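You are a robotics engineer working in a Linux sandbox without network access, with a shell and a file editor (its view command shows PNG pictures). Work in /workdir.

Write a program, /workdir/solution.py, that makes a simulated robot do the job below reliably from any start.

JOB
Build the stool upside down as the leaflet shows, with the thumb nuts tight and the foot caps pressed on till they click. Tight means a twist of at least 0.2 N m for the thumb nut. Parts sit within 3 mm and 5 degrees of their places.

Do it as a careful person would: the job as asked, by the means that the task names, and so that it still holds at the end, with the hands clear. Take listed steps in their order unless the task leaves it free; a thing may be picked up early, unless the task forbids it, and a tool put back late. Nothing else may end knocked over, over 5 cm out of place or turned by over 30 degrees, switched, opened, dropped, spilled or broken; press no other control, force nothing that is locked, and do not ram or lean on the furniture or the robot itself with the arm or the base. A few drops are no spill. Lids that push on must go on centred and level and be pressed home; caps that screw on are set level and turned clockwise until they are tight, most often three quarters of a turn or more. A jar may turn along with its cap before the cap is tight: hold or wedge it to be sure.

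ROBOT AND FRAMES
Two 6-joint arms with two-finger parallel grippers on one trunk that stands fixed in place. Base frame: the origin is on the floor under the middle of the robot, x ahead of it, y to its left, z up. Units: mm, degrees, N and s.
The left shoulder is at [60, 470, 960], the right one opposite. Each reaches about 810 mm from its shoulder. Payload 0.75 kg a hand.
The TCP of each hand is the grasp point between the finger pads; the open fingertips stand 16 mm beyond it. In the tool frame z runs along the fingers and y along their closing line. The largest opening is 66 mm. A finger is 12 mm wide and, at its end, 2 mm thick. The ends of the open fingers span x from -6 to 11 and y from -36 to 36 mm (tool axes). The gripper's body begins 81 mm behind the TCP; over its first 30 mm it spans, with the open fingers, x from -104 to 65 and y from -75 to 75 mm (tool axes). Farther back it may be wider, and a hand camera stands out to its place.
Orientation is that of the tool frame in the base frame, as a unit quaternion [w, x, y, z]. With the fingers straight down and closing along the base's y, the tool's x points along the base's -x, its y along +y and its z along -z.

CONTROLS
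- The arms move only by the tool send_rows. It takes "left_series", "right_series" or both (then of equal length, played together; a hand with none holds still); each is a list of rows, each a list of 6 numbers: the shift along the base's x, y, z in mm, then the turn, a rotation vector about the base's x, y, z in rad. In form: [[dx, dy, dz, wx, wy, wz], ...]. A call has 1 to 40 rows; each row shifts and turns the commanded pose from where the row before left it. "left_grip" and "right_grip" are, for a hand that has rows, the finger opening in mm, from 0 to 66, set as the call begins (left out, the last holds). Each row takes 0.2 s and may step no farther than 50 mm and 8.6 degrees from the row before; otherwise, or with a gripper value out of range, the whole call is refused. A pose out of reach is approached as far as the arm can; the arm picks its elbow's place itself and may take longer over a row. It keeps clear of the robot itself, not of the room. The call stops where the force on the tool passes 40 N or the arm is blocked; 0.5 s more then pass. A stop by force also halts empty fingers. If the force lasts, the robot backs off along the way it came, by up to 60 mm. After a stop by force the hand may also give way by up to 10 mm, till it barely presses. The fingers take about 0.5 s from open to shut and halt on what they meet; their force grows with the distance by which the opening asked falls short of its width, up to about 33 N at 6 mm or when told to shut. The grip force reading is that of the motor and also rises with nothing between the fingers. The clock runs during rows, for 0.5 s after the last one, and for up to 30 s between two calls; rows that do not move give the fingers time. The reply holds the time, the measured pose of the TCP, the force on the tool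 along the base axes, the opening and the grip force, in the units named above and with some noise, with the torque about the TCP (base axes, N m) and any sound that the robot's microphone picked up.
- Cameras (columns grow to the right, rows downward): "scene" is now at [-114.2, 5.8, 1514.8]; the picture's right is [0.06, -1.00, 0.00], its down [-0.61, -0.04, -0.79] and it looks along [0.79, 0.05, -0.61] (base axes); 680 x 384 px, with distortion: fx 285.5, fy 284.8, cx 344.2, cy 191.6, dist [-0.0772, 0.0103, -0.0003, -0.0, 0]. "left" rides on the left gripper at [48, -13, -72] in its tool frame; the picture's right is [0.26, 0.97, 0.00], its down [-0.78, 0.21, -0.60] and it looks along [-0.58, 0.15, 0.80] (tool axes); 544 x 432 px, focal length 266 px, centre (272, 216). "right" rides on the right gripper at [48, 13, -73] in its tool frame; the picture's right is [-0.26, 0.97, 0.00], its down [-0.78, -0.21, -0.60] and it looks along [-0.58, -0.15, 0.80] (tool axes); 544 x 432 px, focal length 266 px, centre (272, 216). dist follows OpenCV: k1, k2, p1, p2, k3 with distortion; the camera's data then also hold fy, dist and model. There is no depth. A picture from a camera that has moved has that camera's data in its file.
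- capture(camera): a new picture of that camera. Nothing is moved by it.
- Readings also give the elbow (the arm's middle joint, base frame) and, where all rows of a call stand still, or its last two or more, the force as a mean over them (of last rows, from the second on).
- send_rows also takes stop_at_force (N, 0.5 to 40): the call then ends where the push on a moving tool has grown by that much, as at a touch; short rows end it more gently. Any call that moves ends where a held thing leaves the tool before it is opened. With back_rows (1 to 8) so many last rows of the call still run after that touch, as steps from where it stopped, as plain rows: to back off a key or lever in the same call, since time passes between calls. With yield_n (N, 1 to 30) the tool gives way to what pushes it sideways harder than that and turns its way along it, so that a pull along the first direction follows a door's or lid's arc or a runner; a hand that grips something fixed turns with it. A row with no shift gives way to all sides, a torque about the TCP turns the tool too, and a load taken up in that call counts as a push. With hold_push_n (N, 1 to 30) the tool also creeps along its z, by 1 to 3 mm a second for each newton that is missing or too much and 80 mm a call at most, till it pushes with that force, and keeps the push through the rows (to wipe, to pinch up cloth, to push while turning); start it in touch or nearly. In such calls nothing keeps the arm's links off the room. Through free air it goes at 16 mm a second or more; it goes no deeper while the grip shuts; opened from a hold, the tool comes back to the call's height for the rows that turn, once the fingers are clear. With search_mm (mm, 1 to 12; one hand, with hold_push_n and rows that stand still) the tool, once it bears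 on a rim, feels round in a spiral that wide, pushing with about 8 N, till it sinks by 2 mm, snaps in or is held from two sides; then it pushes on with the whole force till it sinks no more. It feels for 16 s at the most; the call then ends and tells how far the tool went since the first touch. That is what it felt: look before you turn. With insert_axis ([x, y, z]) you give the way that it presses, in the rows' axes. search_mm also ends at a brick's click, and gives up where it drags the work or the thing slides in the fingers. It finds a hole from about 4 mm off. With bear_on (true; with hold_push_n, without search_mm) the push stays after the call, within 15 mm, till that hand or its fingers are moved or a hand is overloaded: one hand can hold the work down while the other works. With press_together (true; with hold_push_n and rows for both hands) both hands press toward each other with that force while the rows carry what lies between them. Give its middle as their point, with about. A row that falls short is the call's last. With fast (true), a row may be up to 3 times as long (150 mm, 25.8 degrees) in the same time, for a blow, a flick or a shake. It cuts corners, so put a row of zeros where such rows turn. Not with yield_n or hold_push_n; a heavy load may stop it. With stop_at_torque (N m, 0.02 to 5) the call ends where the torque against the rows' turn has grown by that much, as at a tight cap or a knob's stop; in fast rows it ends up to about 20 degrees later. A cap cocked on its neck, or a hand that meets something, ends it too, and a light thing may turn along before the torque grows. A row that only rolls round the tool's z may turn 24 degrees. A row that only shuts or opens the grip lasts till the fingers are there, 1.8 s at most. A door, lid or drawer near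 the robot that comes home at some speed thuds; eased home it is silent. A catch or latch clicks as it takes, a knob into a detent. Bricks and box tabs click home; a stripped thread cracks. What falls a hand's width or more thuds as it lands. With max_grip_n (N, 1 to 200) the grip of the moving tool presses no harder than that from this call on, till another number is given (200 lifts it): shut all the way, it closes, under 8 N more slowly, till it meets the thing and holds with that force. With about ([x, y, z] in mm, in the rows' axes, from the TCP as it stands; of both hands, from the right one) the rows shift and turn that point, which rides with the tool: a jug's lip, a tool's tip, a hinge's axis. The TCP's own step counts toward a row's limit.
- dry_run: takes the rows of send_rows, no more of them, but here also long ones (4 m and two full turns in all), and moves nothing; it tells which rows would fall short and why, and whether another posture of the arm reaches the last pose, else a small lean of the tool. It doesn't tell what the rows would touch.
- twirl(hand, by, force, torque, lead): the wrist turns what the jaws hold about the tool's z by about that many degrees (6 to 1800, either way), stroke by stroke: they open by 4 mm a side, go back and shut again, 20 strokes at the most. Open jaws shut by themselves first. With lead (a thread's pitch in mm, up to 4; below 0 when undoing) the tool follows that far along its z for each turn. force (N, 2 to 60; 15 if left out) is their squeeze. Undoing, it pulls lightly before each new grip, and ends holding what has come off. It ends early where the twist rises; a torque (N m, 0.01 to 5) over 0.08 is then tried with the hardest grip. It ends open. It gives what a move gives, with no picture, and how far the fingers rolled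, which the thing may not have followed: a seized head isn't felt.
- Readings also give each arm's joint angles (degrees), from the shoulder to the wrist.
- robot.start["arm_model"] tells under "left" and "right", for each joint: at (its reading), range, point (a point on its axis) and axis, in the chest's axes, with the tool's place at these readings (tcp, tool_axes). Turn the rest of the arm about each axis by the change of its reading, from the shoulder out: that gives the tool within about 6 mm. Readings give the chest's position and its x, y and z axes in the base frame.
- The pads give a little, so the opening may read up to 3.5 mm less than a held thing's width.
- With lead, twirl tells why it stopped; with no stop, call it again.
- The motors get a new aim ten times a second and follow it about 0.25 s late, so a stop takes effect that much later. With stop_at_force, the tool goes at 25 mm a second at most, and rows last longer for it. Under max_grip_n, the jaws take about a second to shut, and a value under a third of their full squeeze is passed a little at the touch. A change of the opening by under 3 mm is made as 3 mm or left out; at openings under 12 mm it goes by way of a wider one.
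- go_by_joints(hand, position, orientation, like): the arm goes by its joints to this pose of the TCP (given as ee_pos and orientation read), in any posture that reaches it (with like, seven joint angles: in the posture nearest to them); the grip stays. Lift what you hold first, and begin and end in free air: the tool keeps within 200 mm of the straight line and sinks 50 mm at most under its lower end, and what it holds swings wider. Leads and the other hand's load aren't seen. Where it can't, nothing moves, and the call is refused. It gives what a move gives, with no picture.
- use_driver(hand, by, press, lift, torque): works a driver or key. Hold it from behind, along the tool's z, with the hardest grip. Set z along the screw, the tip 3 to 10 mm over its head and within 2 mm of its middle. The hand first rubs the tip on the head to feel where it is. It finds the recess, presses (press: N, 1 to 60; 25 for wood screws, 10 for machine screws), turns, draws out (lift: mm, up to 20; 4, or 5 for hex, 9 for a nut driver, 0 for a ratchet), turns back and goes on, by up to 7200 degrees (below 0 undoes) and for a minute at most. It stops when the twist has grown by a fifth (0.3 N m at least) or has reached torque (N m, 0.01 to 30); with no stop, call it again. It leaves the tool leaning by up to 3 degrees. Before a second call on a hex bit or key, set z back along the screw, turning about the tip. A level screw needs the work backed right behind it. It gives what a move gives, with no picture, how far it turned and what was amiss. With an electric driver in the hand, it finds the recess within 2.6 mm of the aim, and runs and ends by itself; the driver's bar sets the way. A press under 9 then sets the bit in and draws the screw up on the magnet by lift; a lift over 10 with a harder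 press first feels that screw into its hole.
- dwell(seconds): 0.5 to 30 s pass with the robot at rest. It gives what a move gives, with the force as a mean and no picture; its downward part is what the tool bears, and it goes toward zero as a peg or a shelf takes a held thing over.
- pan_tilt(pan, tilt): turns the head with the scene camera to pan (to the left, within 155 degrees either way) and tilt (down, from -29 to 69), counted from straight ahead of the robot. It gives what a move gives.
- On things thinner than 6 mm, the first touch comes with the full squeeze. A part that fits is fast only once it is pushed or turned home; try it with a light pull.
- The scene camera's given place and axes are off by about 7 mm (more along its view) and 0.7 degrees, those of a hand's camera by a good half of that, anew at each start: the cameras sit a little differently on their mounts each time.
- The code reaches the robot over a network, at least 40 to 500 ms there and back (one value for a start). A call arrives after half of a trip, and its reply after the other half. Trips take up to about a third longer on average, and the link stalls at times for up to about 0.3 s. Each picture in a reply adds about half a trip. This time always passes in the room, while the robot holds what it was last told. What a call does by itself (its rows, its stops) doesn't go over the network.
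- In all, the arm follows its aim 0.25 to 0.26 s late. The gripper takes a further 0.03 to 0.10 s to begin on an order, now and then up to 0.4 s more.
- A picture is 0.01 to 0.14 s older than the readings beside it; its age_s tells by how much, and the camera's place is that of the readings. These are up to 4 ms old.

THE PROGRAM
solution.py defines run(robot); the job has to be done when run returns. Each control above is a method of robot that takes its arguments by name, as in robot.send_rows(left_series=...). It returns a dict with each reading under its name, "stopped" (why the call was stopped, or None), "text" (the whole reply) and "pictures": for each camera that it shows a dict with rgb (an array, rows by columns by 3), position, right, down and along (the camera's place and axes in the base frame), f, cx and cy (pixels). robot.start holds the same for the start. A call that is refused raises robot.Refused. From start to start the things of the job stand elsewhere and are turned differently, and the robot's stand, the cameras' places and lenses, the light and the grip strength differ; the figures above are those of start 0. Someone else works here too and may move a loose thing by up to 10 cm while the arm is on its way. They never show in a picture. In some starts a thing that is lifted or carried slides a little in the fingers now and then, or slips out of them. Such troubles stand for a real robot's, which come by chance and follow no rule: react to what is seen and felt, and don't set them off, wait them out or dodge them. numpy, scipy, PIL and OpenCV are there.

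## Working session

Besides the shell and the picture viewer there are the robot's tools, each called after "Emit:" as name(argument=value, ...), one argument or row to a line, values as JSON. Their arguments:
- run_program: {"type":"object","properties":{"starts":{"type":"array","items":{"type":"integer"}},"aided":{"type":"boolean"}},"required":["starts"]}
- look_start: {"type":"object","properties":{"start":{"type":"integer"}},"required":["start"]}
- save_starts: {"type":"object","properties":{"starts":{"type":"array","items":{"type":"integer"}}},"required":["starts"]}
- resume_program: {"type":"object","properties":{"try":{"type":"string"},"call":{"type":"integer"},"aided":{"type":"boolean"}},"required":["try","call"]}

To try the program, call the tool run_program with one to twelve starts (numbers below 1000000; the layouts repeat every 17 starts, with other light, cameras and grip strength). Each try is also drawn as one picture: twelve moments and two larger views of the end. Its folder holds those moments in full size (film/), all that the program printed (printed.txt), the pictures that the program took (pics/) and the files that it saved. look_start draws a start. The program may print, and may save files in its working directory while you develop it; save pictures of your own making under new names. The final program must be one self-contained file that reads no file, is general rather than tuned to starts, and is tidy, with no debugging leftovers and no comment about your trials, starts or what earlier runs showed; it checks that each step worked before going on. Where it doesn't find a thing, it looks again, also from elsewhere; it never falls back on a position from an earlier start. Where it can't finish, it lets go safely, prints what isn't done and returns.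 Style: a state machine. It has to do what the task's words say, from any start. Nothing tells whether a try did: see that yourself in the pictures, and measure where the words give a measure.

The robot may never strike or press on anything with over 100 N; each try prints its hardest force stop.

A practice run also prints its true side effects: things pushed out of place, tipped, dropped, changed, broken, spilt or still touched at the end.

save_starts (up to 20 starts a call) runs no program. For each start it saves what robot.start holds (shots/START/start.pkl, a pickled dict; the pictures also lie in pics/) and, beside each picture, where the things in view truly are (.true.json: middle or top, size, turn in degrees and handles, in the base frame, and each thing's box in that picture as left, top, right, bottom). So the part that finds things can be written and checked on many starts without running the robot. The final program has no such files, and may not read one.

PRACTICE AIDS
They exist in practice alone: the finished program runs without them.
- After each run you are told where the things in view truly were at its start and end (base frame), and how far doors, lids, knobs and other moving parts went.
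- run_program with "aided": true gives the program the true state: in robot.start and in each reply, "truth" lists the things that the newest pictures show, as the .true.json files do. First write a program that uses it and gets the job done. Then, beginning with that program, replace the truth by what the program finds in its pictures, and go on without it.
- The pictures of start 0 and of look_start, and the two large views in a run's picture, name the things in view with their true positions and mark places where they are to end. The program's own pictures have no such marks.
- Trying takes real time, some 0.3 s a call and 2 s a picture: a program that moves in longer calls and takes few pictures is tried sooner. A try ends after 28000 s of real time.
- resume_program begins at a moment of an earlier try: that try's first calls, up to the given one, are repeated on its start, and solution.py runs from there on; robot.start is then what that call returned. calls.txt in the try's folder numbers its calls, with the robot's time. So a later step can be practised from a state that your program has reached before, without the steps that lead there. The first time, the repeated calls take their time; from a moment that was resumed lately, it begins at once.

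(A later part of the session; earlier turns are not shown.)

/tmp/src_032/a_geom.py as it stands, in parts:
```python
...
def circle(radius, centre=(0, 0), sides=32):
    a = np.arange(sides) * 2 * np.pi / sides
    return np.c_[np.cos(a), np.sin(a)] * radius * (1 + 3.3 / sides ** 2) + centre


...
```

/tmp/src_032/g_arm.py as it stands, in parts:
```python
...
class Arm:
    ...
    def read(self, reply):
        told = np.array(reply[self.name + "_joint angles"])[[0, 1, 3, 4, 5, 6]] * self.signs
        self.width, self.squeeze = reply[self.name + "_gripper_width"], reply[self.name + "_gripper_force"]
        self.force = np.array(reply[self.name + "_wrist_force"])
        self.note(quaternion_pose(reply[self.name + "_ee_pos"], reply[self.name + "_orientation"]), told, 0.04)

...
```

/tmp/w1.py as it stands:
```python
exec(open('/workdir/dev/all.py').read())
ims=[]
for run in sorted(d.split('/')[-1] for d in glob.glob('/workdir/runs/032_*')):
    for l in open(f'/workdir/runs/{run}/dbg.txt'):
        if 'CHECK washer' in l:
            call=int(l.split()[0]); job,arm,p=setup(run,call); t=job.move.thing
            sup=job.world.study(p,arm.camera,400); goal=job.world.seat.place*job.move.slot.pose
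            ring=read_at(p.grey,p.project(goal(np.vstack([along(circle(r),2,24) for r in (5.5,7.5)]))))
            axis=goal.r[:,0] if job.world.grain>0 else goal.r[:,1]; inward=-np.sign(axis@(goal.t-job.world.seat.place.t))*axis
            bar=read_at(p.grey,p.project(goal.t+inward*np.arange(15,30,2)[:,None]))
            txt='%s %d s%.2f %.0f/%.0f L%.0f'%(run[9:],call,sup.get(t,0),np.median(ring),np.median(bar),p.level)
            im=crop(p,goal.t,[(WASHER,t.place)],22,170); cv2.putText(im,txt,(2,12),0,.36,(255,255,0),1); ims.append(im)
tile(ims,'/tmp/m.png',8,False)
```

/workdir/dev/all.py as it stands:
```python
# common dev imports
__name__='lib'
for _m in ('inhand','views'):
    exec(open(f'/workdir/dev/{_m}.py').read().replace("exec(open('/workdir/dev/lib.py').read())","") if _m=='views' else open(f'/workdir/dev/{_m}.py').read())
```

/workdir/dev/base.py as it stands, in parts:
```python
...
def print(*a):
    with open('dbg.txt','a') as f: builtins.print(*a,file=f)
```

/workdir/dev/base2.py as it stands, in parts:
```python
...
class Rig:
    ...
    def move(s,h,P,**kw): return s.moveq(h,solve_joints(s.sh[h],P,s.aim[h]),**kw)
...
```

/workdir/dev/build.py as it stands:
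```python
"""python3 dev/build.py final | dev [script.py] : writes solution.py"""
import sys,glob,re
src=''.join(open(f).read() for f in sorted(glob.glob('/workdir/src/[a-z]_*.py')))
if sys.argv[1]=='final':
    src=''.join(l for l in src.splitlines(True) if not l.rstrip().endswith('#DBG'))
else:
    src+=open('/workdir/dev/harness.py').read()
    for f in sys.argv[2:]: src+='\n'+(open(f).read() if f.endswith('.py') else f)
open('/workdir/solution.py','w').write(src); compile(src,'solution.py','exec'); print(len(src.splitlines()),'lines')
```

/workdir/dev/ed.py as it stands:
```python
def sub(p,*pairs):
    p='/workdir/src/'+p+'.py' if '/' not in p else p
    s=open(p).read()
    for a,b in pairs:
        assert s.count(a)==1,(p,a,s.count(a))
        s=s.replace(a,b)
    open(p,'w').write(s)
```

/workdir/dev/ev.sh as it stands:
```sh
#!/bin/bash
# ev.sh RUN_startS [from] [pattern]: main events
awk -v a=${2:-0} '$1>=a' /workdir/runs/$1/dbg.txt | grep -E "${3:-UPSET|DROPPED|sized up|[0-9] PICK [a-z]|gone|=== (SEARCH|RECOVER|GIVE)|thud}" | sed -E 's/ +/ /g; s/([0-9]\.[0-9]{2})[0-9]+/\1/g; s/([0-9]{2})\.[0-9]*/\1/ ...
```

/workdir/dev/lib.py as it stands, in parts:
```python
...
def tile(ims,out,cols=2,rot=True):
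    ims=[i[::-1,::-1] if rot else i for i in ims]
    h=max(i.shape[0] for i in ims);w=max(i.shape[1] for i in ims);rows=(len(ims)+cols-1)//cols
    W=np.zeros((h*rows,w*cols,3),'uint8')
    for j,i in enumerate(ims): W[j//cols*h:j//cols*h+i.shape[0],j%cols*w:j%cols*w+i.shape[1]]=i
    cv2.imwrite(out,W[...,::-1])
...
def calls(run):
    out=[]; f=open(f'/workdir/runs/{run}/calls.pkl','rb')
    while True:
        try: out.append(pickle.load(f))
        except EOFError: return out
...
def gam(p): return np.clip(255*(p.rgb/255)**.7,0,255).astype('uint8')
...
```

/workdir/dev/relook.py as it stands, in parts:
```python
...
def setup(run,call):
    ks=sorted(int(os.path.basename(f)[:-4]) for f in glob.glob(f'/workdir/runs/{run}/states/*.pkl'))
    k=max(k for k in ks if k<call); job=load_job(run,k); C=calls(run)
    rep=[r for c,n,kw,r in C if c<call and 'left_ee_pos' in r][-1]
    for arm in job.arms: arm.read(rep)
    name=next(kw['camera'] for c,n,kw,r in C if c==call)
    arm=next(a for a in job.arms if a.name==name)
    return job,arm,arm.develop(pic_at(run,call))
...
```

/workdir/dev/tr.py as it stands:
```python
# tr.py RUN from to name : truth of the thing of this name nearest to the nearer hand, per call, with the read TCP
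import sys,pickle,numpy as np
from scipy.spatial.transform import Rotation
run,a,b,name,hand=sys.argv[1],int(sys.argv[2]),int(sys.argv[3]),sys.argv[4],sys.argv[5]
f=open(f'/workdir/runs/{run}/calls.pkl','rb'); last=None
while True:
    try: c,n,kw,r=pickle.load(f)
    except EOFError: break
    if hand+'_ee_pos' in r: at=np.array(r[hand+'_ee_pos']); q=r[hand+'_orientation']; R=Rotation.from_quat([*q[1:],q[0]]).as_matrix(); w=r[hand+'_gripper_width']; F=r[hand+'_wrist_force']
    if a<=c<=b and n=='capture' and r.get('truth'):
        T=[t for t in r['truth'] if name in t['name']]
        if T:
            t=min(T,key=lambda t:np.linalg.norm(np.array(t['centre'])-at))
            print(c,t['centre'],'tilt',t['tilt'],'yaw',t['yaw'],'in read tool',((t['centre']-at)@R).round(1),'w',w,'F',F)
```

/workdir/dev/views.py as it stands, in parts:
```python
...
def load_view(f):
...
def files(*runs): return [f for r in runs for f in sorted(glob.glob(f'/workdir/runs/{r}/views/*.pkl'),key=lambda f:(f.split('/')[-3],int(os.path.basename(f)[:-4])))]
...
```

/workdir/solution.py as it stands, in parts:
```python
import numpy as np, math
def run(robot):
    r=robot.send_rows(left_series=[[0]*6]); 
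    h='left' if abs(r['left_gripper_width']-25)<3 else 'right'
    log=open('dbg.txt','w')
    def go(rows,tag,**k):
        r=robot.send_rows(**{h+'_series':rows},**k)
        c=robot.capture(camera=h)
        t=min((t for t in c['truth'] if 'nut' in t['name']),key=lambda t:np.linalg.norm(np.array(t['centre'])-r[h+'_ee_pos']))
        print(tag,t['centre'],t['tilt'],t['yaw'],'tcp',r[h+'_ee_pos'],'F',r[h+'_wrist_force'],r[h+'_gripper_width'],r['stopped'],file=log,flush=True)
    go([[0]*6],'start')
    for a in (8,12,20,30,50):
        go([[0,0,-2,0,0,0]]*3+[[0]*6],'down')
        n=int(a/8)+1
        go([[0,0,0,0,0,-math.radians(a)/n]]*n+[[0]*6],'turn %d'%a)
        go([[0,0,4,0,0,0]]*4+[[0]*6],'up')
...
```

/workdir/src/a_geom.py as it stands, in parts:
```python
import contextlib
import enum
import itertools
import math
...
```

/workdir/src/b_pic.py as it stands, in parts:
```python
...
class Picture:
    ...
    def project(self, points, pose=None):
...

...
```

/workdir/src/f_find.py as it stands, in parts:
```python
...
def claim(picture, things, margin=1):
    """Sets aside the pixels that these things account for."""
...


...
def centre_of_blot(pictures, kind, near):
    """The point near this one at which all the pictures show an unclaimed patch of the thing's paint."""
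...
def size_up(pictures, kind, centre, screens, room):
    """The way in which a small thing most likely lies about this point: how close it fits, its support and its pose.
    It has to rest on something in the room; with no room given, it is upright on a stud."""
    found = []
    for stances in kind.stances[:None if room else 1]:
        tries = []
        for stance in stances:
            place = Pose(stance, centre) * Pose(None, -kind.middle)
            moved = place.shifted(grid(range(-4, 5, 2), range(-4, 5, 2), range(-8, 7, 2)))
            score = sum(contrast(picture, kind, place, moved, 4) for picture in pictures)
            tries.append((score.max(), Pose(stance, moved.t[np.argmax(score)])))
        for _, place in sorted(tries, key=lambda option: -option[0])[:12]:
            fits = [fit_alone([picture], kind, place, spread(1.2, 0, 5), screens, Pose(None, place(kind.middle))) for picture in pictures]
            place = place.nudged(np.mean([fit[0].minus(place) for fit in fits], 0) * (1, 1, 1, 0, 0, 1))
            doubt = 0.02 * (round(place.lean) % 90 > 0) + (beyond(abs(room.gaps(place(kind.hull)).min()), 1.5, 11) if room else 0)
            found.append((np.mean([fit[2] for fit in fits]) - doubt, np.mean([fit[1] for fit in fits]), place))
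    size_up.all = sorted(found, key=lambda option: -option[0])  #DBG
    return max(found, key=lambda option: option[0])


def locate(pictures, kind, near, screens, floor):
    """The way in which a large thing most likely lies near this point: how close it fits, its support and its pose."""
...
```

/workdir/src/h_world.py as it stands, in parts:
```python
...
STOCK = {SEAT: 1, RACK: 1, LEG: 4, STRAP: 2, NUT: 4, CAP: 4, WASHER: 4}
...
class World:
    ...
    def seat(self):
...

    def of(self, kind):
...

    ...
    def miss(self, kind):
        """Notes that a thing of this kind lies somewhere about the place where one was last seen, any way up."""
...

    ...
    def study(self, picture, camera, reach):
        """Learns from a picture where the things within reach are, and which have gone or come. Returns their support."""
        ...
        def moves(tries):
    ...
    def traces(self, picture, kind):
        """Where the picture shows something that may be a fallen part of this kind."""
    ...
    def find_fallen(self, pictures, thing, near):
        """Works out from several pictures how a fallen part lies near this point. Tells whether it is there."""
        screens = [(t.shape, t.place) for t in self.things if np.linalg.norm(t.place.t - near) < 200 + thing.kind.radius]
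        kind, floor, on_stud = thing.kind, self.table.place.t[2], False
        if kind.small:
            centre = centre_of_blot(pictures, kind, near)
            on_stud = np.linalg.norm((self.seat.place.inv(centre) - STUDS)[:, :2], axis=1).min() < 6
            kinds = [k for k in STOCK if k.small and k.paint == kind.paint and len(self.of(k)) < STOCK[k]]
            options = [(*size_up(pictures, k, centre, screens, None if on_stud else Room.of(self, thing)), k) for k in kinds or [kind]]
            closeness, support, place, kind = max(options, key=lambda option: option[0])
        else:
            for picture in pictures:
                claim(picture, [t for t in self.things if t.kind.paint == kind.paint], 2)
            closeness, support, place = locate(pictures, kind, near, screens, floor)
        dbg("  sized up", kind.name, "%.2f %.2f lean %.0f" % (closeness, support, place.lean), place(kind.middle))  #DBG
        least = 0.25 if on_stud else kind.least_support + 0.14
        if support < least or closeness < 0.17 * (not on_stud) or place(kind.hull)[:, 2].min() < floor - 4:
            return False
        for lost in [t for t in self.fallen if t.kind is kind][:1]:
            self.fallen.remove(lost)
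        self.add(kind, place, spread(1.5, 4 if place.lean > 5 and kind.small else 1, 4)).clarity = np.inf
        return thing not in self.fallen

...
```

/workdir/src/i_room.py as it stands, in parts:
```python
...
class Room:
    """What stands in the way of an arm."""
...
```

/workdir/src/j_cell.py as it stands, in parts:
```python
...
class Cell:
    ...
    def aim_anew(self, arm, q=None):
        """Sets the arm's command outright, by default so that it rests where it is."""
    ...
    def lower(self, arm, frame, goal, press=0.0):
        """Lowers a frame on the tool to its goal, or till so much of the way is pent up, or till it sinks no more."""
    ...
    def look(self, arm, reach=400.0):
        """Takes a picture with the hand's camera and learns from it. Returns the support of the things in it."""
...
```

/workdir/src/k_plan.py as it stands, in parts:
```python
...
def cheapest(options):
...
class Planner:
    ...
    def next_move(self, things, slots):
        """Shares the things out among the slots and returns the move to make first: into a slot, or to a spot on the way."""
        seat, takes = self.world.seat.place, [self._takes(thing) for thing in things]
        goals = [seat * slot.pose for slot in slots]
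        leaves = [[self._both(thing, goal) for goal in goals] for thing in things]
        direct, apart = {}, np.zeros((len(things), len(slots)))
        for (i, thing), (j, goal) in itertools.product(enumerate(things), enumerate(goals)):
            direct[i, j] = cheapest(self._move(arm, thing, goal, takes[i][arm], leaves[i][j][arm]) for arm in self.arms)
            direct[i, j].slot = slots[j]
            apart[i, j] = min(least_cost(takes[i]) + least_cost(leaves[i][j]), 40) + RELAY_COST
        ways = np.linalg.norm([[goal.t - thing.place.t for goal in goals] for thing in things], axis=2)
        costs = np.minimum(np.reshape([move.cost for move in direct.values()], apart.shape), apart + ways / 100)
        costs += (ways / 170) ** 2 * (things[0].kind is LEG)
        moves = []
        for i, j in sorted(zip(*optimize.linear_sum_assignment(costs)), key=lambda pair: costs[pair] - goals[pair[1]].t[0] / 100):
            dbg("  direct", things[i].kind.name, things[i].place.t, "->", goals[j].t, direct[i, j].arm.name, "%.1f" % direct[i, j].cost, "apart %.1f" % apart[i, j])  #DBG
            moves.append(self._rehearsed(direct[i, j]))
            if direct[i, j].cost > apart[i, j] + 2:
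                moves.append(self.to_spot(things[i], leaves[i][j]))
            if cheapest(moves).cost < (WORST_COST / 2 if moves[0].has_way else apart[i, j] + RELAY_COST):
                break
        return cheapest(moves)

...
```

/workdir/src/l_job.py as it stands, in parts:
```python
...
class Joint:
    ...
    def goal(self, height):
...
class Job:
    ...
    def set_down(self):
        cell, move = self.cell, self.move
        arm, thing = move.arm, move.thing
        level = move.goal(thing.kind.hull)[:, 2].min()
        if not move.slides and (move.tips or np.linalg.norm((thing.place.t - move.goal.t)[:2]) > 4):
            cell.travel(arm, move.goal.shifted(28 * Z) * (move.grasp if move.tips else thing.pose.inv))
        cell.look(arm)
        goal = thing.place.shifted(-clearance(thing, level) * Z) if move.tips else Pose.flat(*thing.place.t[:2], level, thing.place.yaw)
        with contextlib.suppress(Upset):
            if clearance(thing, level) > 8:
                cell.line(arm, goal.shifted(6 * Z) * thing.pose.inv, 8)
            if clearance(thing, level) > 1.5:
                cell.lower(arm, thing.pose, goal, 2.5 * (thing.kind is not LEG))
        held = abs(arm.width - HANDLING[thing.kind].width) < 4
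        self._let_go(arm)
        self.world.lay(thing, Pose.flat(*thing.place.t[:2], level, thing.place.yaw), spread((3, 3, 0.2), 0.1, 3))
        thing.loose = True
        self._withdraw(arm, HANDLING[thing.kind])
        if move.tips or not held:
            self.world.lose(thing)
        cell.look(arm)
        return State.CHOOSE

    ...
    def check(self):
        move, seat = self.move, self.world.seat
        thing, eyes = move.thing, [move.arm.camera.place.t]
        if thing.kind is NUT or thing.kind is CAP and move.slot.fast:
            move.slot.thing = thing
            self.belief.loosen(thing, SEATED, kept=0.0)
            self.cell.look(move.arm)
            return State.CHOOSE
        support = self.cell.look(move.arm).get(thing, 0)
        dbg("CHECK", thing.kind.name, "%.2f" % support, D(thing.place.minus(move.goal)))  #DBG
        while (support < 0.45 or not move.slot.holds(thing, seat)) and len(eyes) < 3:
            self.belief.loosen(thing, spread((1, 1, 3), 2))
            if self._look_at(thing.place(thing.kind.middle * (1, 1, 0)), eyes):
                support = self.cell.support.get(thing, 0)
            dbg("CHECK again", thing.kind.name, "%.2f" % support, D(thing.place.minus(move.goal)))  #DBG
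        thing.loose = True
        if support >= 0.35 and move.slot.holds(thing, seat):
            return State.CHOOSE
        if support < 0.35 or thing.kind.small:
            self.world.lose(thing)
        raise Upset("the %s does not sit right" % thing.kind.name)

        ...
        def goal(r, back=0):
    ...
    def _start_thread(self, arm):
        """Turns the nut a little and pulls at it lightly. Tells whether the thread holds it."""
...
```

```bash
cd /workdir; python3 - <<'EOF'
exec(open('/workdir/dev/ed.py').read())
sub('a_geom',('import contextlib\n','import contextlib\nimport copy\n'))
sub('k_plan',('if cheapest(moves).cost < (WORST_COST / 2 if moves[0].has_way else apart[i, j] + RELAY_COST):','if direct[i, j].has_way and cheapest(moves).cost < WORST_COST / 2:'))
EOF
cat dev/upgrade.py; python3 /tmp/w1.py; cat > /tmp/l1.py <<'EOF'
exec(open('/workdir/dev/all.py').read())
for f in files('032_start1')+files('031_start7','030_start7','032_start2','032_start8'):
    job,thing,P,point,truth=load_view(f)
    if len(P)<2 or thing.kind.small: continue
    n=len(job.world.things); t0=time.time()
    dbg=lambda *a:print(tag(f),*a,end=' ')
    job.world.find_fallen(P,thing,point)
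    T=[t for t in truth or [] if np.linalg.norm(np.array(t['centre'])-point)<130 and thing.kind.name in t['name']]
    print(len(job.world.things)>n,[(t['centre'],t['tilt']) for t in T],'%.0fs'%(time.time()-t0))
EOF
python3 /tmp/l1.py
```

```text
def upgrade(job):
    w=job.world
    if w.outline is not None and w.outline.shape[1]==2: w.outline=spatial.ConvexHull(w.outline).equations
    for t in w.things: t.__dict__.setdefault('troubles',0)
    w.__dict__.setdefault('fallen',[]); job.cell.__dict__.setdefault('support',{})
    for s in job.slots: s.__dict__.setdefault('turned',0.0)
    w.__dict__.setdefault('last_seen',{})
    for k,v in dict(waived={RACK},searches=0,fumbles=0).items(): job.__dict__.setdefault(k,v)
    if job.planner and job.planner.handicaps[job.arms[0],LEG].shape[1]!=len(HANDLING[LEG].tilts):
        for a in job.arms: h=job.planner.handicaps[a,LEG]; job.planner.handicaps[a,LEG]=np.c_[h,h[:,[1,3,5,23,24,25,26,27,28]]]
    return job
1:134   sized up leg 0.48 0.75 lean 0 [ 597.07 -150.75  827.96] True [([605.0, -142.0, 829.0], 0)] 2s
1:142   sized up leg 0.47 0.75 lean 0 [ 596.9  -151.11  828.33] True [([605.0, -142.0, 829.0], 0)] 2s
1:156   sized up leg 0.47 0.74 lean 0 [ 596.81 -151.16  828.37] True [([605.0, -142.0, 829.0], 0)] 2s
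1:238   sized up leg 0.46 0.74 lean 0 [ 599.01 -155.    828.51] True [([607.0, -146.0, 829.0], 0)] 2s
1:262   sized up leg 0.47 0.72 lean 0 [ 598.91 -154.74  828.44] True [([607.0, -146.0, 829.0], 0)] 3s
1:280   sized up leg 0.45 0.76 lean 0 [ 598.71 -154.84  828.45] True [([607.0, -146.0, 829.0], 0)] 2s
1:290   sized up leg 0.47 0.76 lean 0 [ 598.75 -154.75  828.38] True [([607.0, -146.0, 829.0], 0)] 2s
7:106   sized up leg 0.44 0.70 lean 90 [ 486.54 -262.64  787.62] True [([482.0, -267.0, 788.0], 90)] 2s
7:137   sized up leg 0.56 0.78 lean 0 [ 501.59 -223.38  828.6 ] True [([498.0, -227.0, 829.0], 0)] 2s
7:162   sized up leg 0.50 0.72 lean 90 [ 254.18 -306.7   787.98] True [([251.0, -311.0, 788.0], 90)] 2s
7:192   sized up leg 0.55 0.73 lean 0 [ 336.4  -420.82  828.61] True [([333.0, -425.0, 829.0], 0)] 2s
7:103   sized up leg 0.44 0.65 lean 90 [ 285.17 -311.45  788.12] True [([281.0, -316.0, 788.0], 90)] 2s
7:119   sized up leg 0.50 0.70 lean 90 [ 285.31 -311.49  788.14] True [([281.0, -316.0, 788.0], 90)] 2s
7:135   sized up leg 0.47 0.71 lean 90 [ 284.99 -311.35  787.79] True [([281.0, -316.0, 788.0], 90)] 2s
7:152   sized up leg 0.41 0.62 lean 90 [ 285.36 -311.47  787.78] True [([281.0, -316.0, 788.0], 90)] 2s
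7:168   sized up leg 0.48 0.70 lean 90 [ 285.5  -311.39  787.69] True [([281.0, -316.0, 788.0], 90)] 2s
2:535   sized up leg 0.57 0.74 lean 0 [615.51 498.22 828.85] True [([594.0, 497.0, 829.0], 0)] 2s
```

View /tmp/m.png

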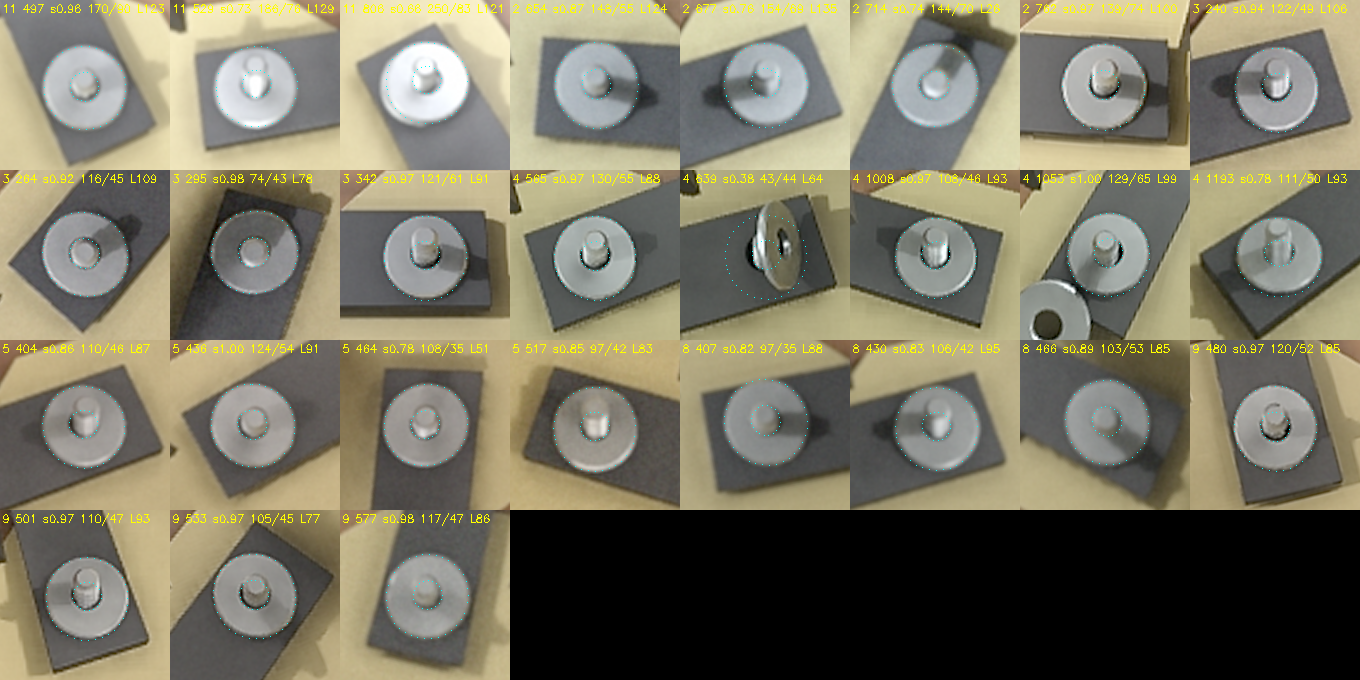

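```bash
cd /workdir; python3 - <<'EOF'
exec(open('/workdir/dev/ed.py').read())
sub('l_job',('''        support = self.cell.look(move.arm).get(thing, 0)
        dbg("CHECK",''','''        support, least = self.cell.look(move.arm).get(thing, 0), 0.55 if thing.kind is WASHER else 0.35
        dbg("CHECK",'''),
('while (support < 0.45 or','while (support < least + 0.1 or'),('if support >= 0.35 and move','if support >= least and move'),('if support < 0.35 or thing.kind.small','if support < least or thing.kind.small'))
s=open('/workdir/src/h_world.py').read()
a=s.index('        kind, floor, on_stud = thing.kind'); b=s.index('        for lost in [t for t in self.fallen')
s=s[:a]+'''        kind, floor = thing.kind, self.table.place.t[2]
        if kind.small:
            centre = centre_of_blot(pictures, kind, near)
            on_stud = np.linalg.norm((self.seat.place.inv(centre) - STUDS)[:, :2], axis=1).min() < 6
            kinds = [k for k in STOCK if k.small and k.paint == kind.paint and len(self.of(k)) < STOCK[k]] or [kind]
            options = [(*size_up(pictures, k, centre, screens, room), k) for k in kinds for room in [Room.of(self, thing), None][:1 + on_stud]]
            closeness, support, place, kind = max(options, key=lambda option: option[0])
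        else:
            for picture in pictures:
                claim(picture, [t for t in self.things if t.kind.paint == kind.paint], 2)
            closeness, support, place = locate(pictures, kind, near, screens, floor)
            on_stud = False
        dbg("  sized up", kind.name, "%.2f %.2f lean %.0f" % (closeness, support, place.lean), place(kind.middle))  #DBG
        faint = on_stud and kind is NUT
        if support < kind.least_support + (0.05 if faint else 0.14) or closeness < 0.17 * (not faint) or place(kind.hull)[:, 2].min() < floor - 4:
            return False
'''+s[b:]
open('/workdir/src/h_world.py','w').write(s)
EOF
for r in 032_start8 032_start4 032_start11; do echo $r; dev/ev.sh $r 0 "UPSET|sized up|=== RECOVER" | head -14; done
```

```text
032_start8
 35 74 === RECOVER 
 46 101 sized up cap 0.55 0.82 lean 0 [552 182 751]
 228 390 UPSET PICK ('the leg is not where it was')
 508 806 UPSET FIT ('stopped in row 17 (left hand): the held thing left the tool; the commanded pose is now the measured
 512 811 === RECOVER 
 594 1061 sized up washer 0.32 0.57 lean 55 [215 133 738]
 636 1199 sized up washer 0.16 0.31 lean 55 [549 177 758]
 645 1216 sized up washer 0.32 0.53 lean 55 [824 -203 740]
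 677 1326 sized up washer 0.25 0.51 lean 55 [822 -201 738]
 778 1626 sized up washer 0.17 0.38 lean 55 [552 172 751]
 788 1651 sized up washer 0.37 0.67 lean 55 [835 221 755]
032_start4
 576 1011 UPSET FIT ('dropped the washer')
 580 1016 === RECOVER 
 588 1045 sized up washer 0.47 0.77 lean 55 [327 -147 761]
 591 1063 UPSET PICK ('the washer is not seen clearly')
 599 1082 UPSET PICK ('the washer is not seen clearly')
 603 1088 === RECOVER 
 611 1121 sized up washer 0.59 0.96 lean 0 [329 -148 766]
 643 1181 UPSET CHECK ('the washer does not sit right')
 647 1187 === RECOVER 
 908 2078 sized up washer 0.19 0.46 lean 55 [636 417 756]
 935 2167 sized up washer 0.12 0.28 lean 90 [634 415 757]
1060 2450 === RECOVER 
1069 2491 sized up washer 0.38 0.76 lean 20 [341 46 770]
1073 2509 UPSET PICK ('the washer is not seen clearly')
032_start11
 533 877 UPSET CHECK ('the washer does not sit right')
 537 883 === RECOVER 
 811 1707 UPSET CHECK ('the washer does not sit right')
 815 1713 === RECOVER 
```

```bash
cd /workdir; cat > /tmp/t1.py <<'EOF'
exec(open('/workdir/dev/all.py').read())
ims=[]
for run,k0,ks in (('032_start8',512,None),('032_start4',647,None),('032_start11',537,None)):
    caps=[c for c,n,kw,r in calls(run) if n=='capture' and c>k0 and kw['camera']!='scene'][:4]
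    for call in caps:
        job,arm,p=setup(run,call); job.world.study(p,arm.camera,480); tr=job.world.traces(p,WASHER)
        im=gam(p).copy(); im[p.claimed>0]=(im[p.claimed>0]*[1,.6,.6]).astype('uint8')
        for u in p.project(tr): cv2.circle(im,tuple(int(x) for x in u),14,(0,255,255),2)
        print(run,call,tr.round()); ims.append(cv2.resize(im,None,fx=.64,fy=.64,interpolation=cv2.INTER_AREA))
tile(ims,'/tmp/m.png',4)
for f in files('032_start8','032_start4'):
    job,thing,P,point,truth=load_view(f)
    if len(P)<2 or thing.kind is not WASHER: continue
    n=len(job.world.things); dbg=lambda *a:print(tag(f),*a,end=' ')
    job.world.find_fallen(P,thing,point); print(len(job.world.things)>n)
EOF
python3 /tmp/t1.py | tr -s ' \n' ' ' | sed 's/032_start/\n/g; s/\(True\|False\) /\1\n/g'
```

```text
8 514 [[367. -67. 768.] [384. 7. 768.]] 
8 518 [[ 224. -432. 744.]] 
8 520 [] 
8 522 [] 
4 649 [] 
4 654 [] 
4 656 [] 
4 659 [] 
11 539 [[768. 203. 743.] [374. -80. 767.]] 
11 542 [] 
11 544 [[551. 93. 767.] [587. 124. 767.]] 
11 548 [] 8:594 sized up washer 0.16 0.32 lean 0 [212.5 132.07 742.64] False
8:636 sized up washer 0.01 0.33 lean 90 [555.15 175.09 756. ] False
8:645 sized up washer 0.07 0.21 lean 90 [ 831.59 -205.08 746.56] False
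8:677 sized up washer 0.10 0.26 lean 55 [ 830.76 -203.82 744.48] False
8:778 sized up washer 0.18 0.42 lean 55 [552.54 172.95 751.71] False
8:788 sized up washer 0.19 0.68 lean 55 [835.35 221.32 755.66] True
4:588 sized up washer 0.49 0.83 lean 0 [ 330.15 -148.43 767.31] True
4:611 sized up washer 0.61 0.97 lean 0 [ 329.46 -148.48 766.14] True
4:908 sized up washer -0.02 0.57 lean 55 [637.04 417.81 756.49] False
4:935 sized up washer -0.06 0.20 lean 90 [637.76 414.04 756.71] False
4:1069 sized up washer 0.41 0.82 lean 20 [341.39 46.15 770.08] True
4:1108 sized up washer 0.53 0.86 lean 0 [385.2 35.26 763.89] True
4:1130 sized up washer 0.52 0.87 lean 0 [385.27 35.29 763.87] True
4:1152 sized up washer 0.53 0.88 lean 0 [385.3 35.32 763.85] True
```

View /tmp/m.png

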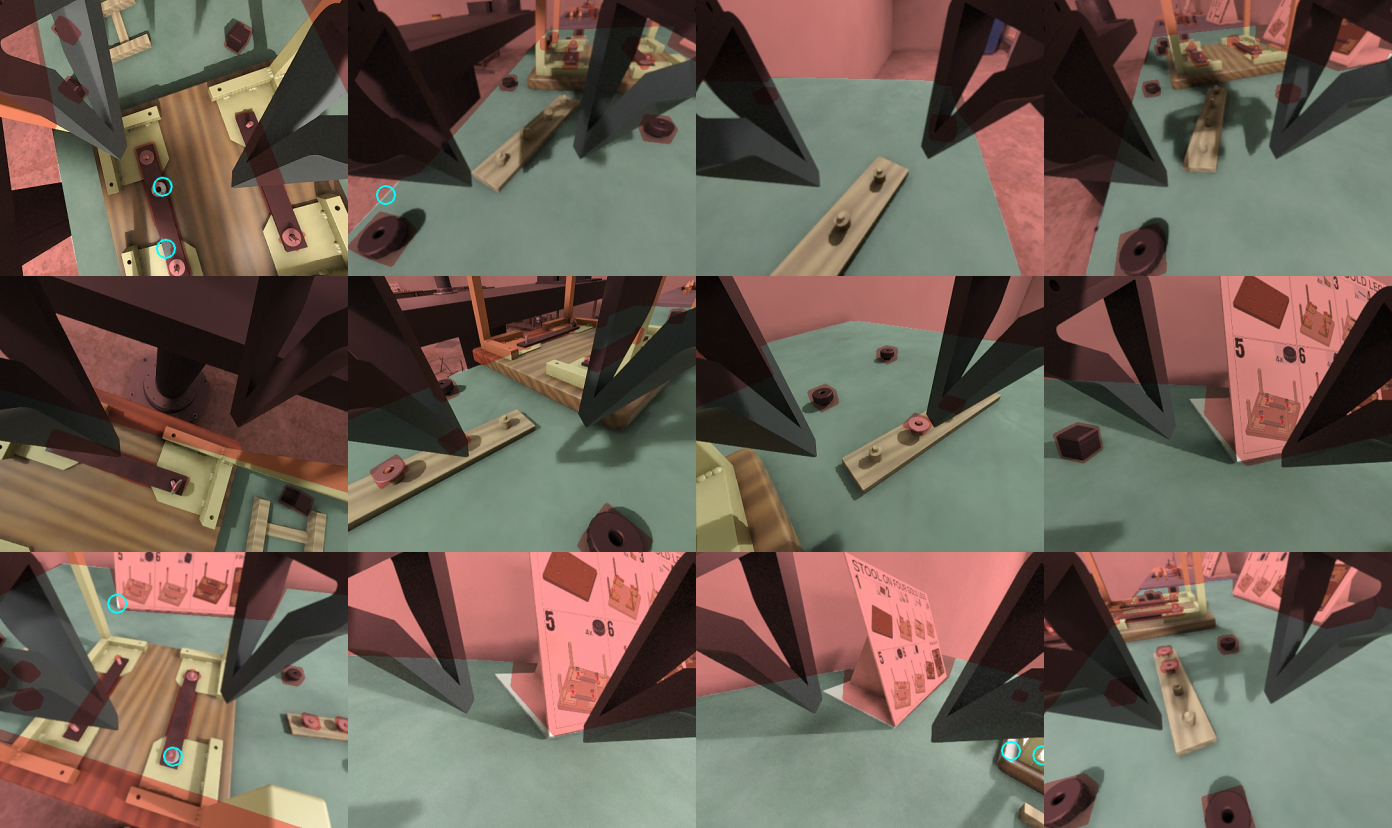

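```bash
cd /workdir; sed -i 's/hull)).min()), 1.5, 11)/hull)).min()), 1.5, 9)/' src/f_find.py; bash dev/lg.sh 032_start4 619 639 200 | grep -v "route\|follow" | cut -c1-150 | tail -32; python3 dev/tr.py 032_start4 619 640 washer right | cut -c1-100;
```

```text
 619 1139.8 nudge [0.6 0.1 -5.5 0 0. 0] by [4.6 1.2 -3.6] exp [0.6 0.1 -5.3 -0.3 0.2 0] got [0.6 0.6 -2.1 -0.1 0 0.2]
 619 1139.8 lower [0.0 0.5 0.7 -0.2 0.1 0.4] pent [0 -0.8 -3.1] F [-5.8 -6.8 15.]
 620 1141.5 gripped washer 18.5 31.4 [0.8 1.4 0.7 -0.1 0 0.5]
 622 1143.9 look r [-0.1 0.1 0.3 0 0.0 0] seat 0.9 leg 0.6 leg 0.6 leg 0.8 stra 0.7 wash 0.9 | held 0.9 [-0.9 -0.1 0.1 0 0.6 0]
 622 1143.9 === FIT cpu 88 03:49:18
 624 1149.9 look r [0 -0.2 -0.2 -0.1 0 0] seat 0.2 leg 0.7 leg 0.8 stra 0.5 cap 0.4 wash 0.7 | held 0.7 [0.1 0 0.1 -0.3 -0.4 0]
 626 1152.7 look r [0.1 0 0.2 0 0 0] seat 0.1 leg 0.5 leg 0.8 stra 0.3 cap 0.2 wash 0.6 | held 0.6 [-0.1 0 0.0 0.1 0.2 0]
 627 1155.0 nudge [0.4 0.1 4.6 0.3 0 0.2] by [1.2 2.2 4.5] exp [0.4 0.6 3.7 0 0 -0.1] got [-1.1 -1.5 1.0 -0.4 -0.2 0]
 628 1156.3 nudge [1.6 1.7 3.6 0.7 0.1 0.2] by [1.5 2.7 -2.2] exp [0.9 1.8 3.8 0.2 -0.1 0] got [2.0 4.0 0.5 0.2 0 0]
 629 1157.7 nudge [-0.4 -2.3 3.0 0.5 0.2 0.1] by [0.2 0 6.7] exp [-0.5 -1.2 1.7 -0.4 0.2 0] got [0.0 0.2 3.5 -0.2 0 0.0]
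 630 1157.7 look r [0 -0.1 -0.2 0 0 0] seat 0.2 leg 0.5 leg 0.8 stra 0.4 cap 0.3 wash 0.6 | held 0.6 [0.0 0 0 0.1 0 0.1]
 630 1157.7 feel [1.4 4.0 7.2 -0.3 0 -0.2] pent [0.1 -0.3 -0.1]
 631 1160.1 nudge [-1.4 -4.0 -2.4 0 0. 0] by [2.8 -3.3 5.3] exp [-1.2 -4.0 -4.1 -0.7 0.3 0] got [0.4 -3.1 -0.2 -0.4 -0.1 0.1]
 631 1160.1 feel [1.8 0.9 6.9 -0.8 0 -0.1] pent [0.0 0 0]
 632 1161.5 nudge [-1.8 -0.9 -2.3 0 0. 0] by [-3.5 0.8 1.8] exp [-1.7 -0.8 -1.5 -0.2 0.1 0] got [-1.3 -0.9 -1.1 -0.2 0.1 0]
 632 1161.5 feel [0.4 0 5.7 -1.0 0 -0.1] pent [-0.4 0 -0.1]
 633 1162.8 nudge [-0.4 0 -9.7 0 0. 0] by [-1.2 -1.4 -18.0] exp [-0.5 -0.1 -9.2 0.5 -0.2 0] got [-1.0 -0.4 -8.2 0.4 -0.1 -0.1]
 633 1162.8 feel [-0.5 -0.4 -2.5 -0.6 -0.1 -0.2] pent [0.0 -0.2 -1.3]
 634 1164.2 nudge [0.5 0.4 -1.4 0 0. 0] by [3.3 -1.8 -3.1] exp [0.5 0.3 -1.2 0.2 0 0] got [0 -0.1 -0.4 0 0 0.3]
 634 1164.2 feel [-0.5 -0.5 -2.9 -0.6 0 0] pent [0.9 0 -2.3]
 635 1164.2 look r [0.1 0 0 0 0 0] seat 0.1 leg 0.7 stra 0.3 cap 0.6 wash 0.5 | held 0.5 [0.0 0 0 0.1 0 0.0]
 635 1164.2 entered [0.2 1.0 8.9] 0.4
 635 1164.2 lower [0.2 1.0 5.4 -0.3 0.2 0] pent [1.1 -2.9 -5.5] F [-2.5 -1.4 2.2]
 635 1164.2 down [0.2 1.0 8.9] 0.4
 638 1170.2 === CHECK cpu 90 03:50:14
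 639 1170.2 look r [-0.1 -0.2 0.1 0 0 0] seat 0.3 leg 0.7 leg 0.7 stra 0.6 cap 0.3 wash 0.3
 639 1170.2 CHECK washer 0.3 [-0.2 0.1 -1.1 0 0.0 0.1]
622 [335.0, -151.0, 801.0] tilt 179 yaw -67.0 in read tool [11.7  0.9 15.5] w 18.5 F [-0.1, -0.7, -2
624 [340.0, 23.0, 807.0] tilt 179 yaw 36.0 in read tool [ 3.6 10.6 17.3] w 18.5 F [-4.6, -7.0, 0.5]
626 [340.0, 25.0, 786.0] tilt 179 yaw 36.0 in read tool [ 3.  10.5 18.8] w 18.5 F [1.6, 2.0, 1.0]
630 [342.0, 29.0, 791.0] tilt 179 yaw 36.0 in read tool [ 3.7 10.4 18. ] w 18.5 F [-2.9, -6.7, -0.4]
635 [341.0, 26.0, 781.0] tilt 179 yaw 36.0 in read tool [ 3.8 10.4 18.2] w 18.5 F [-2.5, -1.4, 2.2]
639 [341.0, 28.0, 779.0] tilt 117 yaw 12.0 in read tool [-2.9 10.2 67.9] w 31.6 F [-0.4, -0.2, -3.0]
```

```bash
cd /workdir; python3 - <<'EOF'
exec(open('/workdir/dev/ed.py').read())
sub('l_job',('''        with contextlib.suppress(Upset):
            cell.lower(arm, joint.frame, joint.goal(rest), press)
        if kind in (WASHER, NUT):
            dbg("  down", joint.miss, "%.1f" % joint.lean)  #DBG
            return kind is WASHER or self._start_thread(arm)
''','''        with contextlib.suppress(Upset):
            cell.lower(arm, joint.frame, joint.goal(rest), press)
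            if kind.small and joint.miss[2] > rest + 3 and not arm.bears:
                cell.aim_anew(arm)
                cell.lower(arm, joint.frame, joint.goal(rest), press)
        if kind.small:
            dbg("  down", joint.miss, "%.1f" % joint.lean)  #DBG
            return joint.miss[2] < 7.5 if kind is WASHER else self._start_thread(arm)
'''))
EOF
cp -r src /tmp/src_034; python3 dev/build.py dev "STOP_AT=lambda job: job.upsets>=20 or _S.now>3600"; cat dev/st.sh
```

```text
2998 lines
#!/bin/bash
# st.sh RUN : short status of all starts of a run
for d in /workdir/runs/$1_start*; do echo "## $(basename $d) $(tail -1 $d/dbg.txt | cut -c1-12) $(tail -2 $d/printed.txt | tr '\n' ' ' | cut -c1-150)"; grep -h "UPSET" $d/dbg.txt | cut -c1-${2:-130}; done
```

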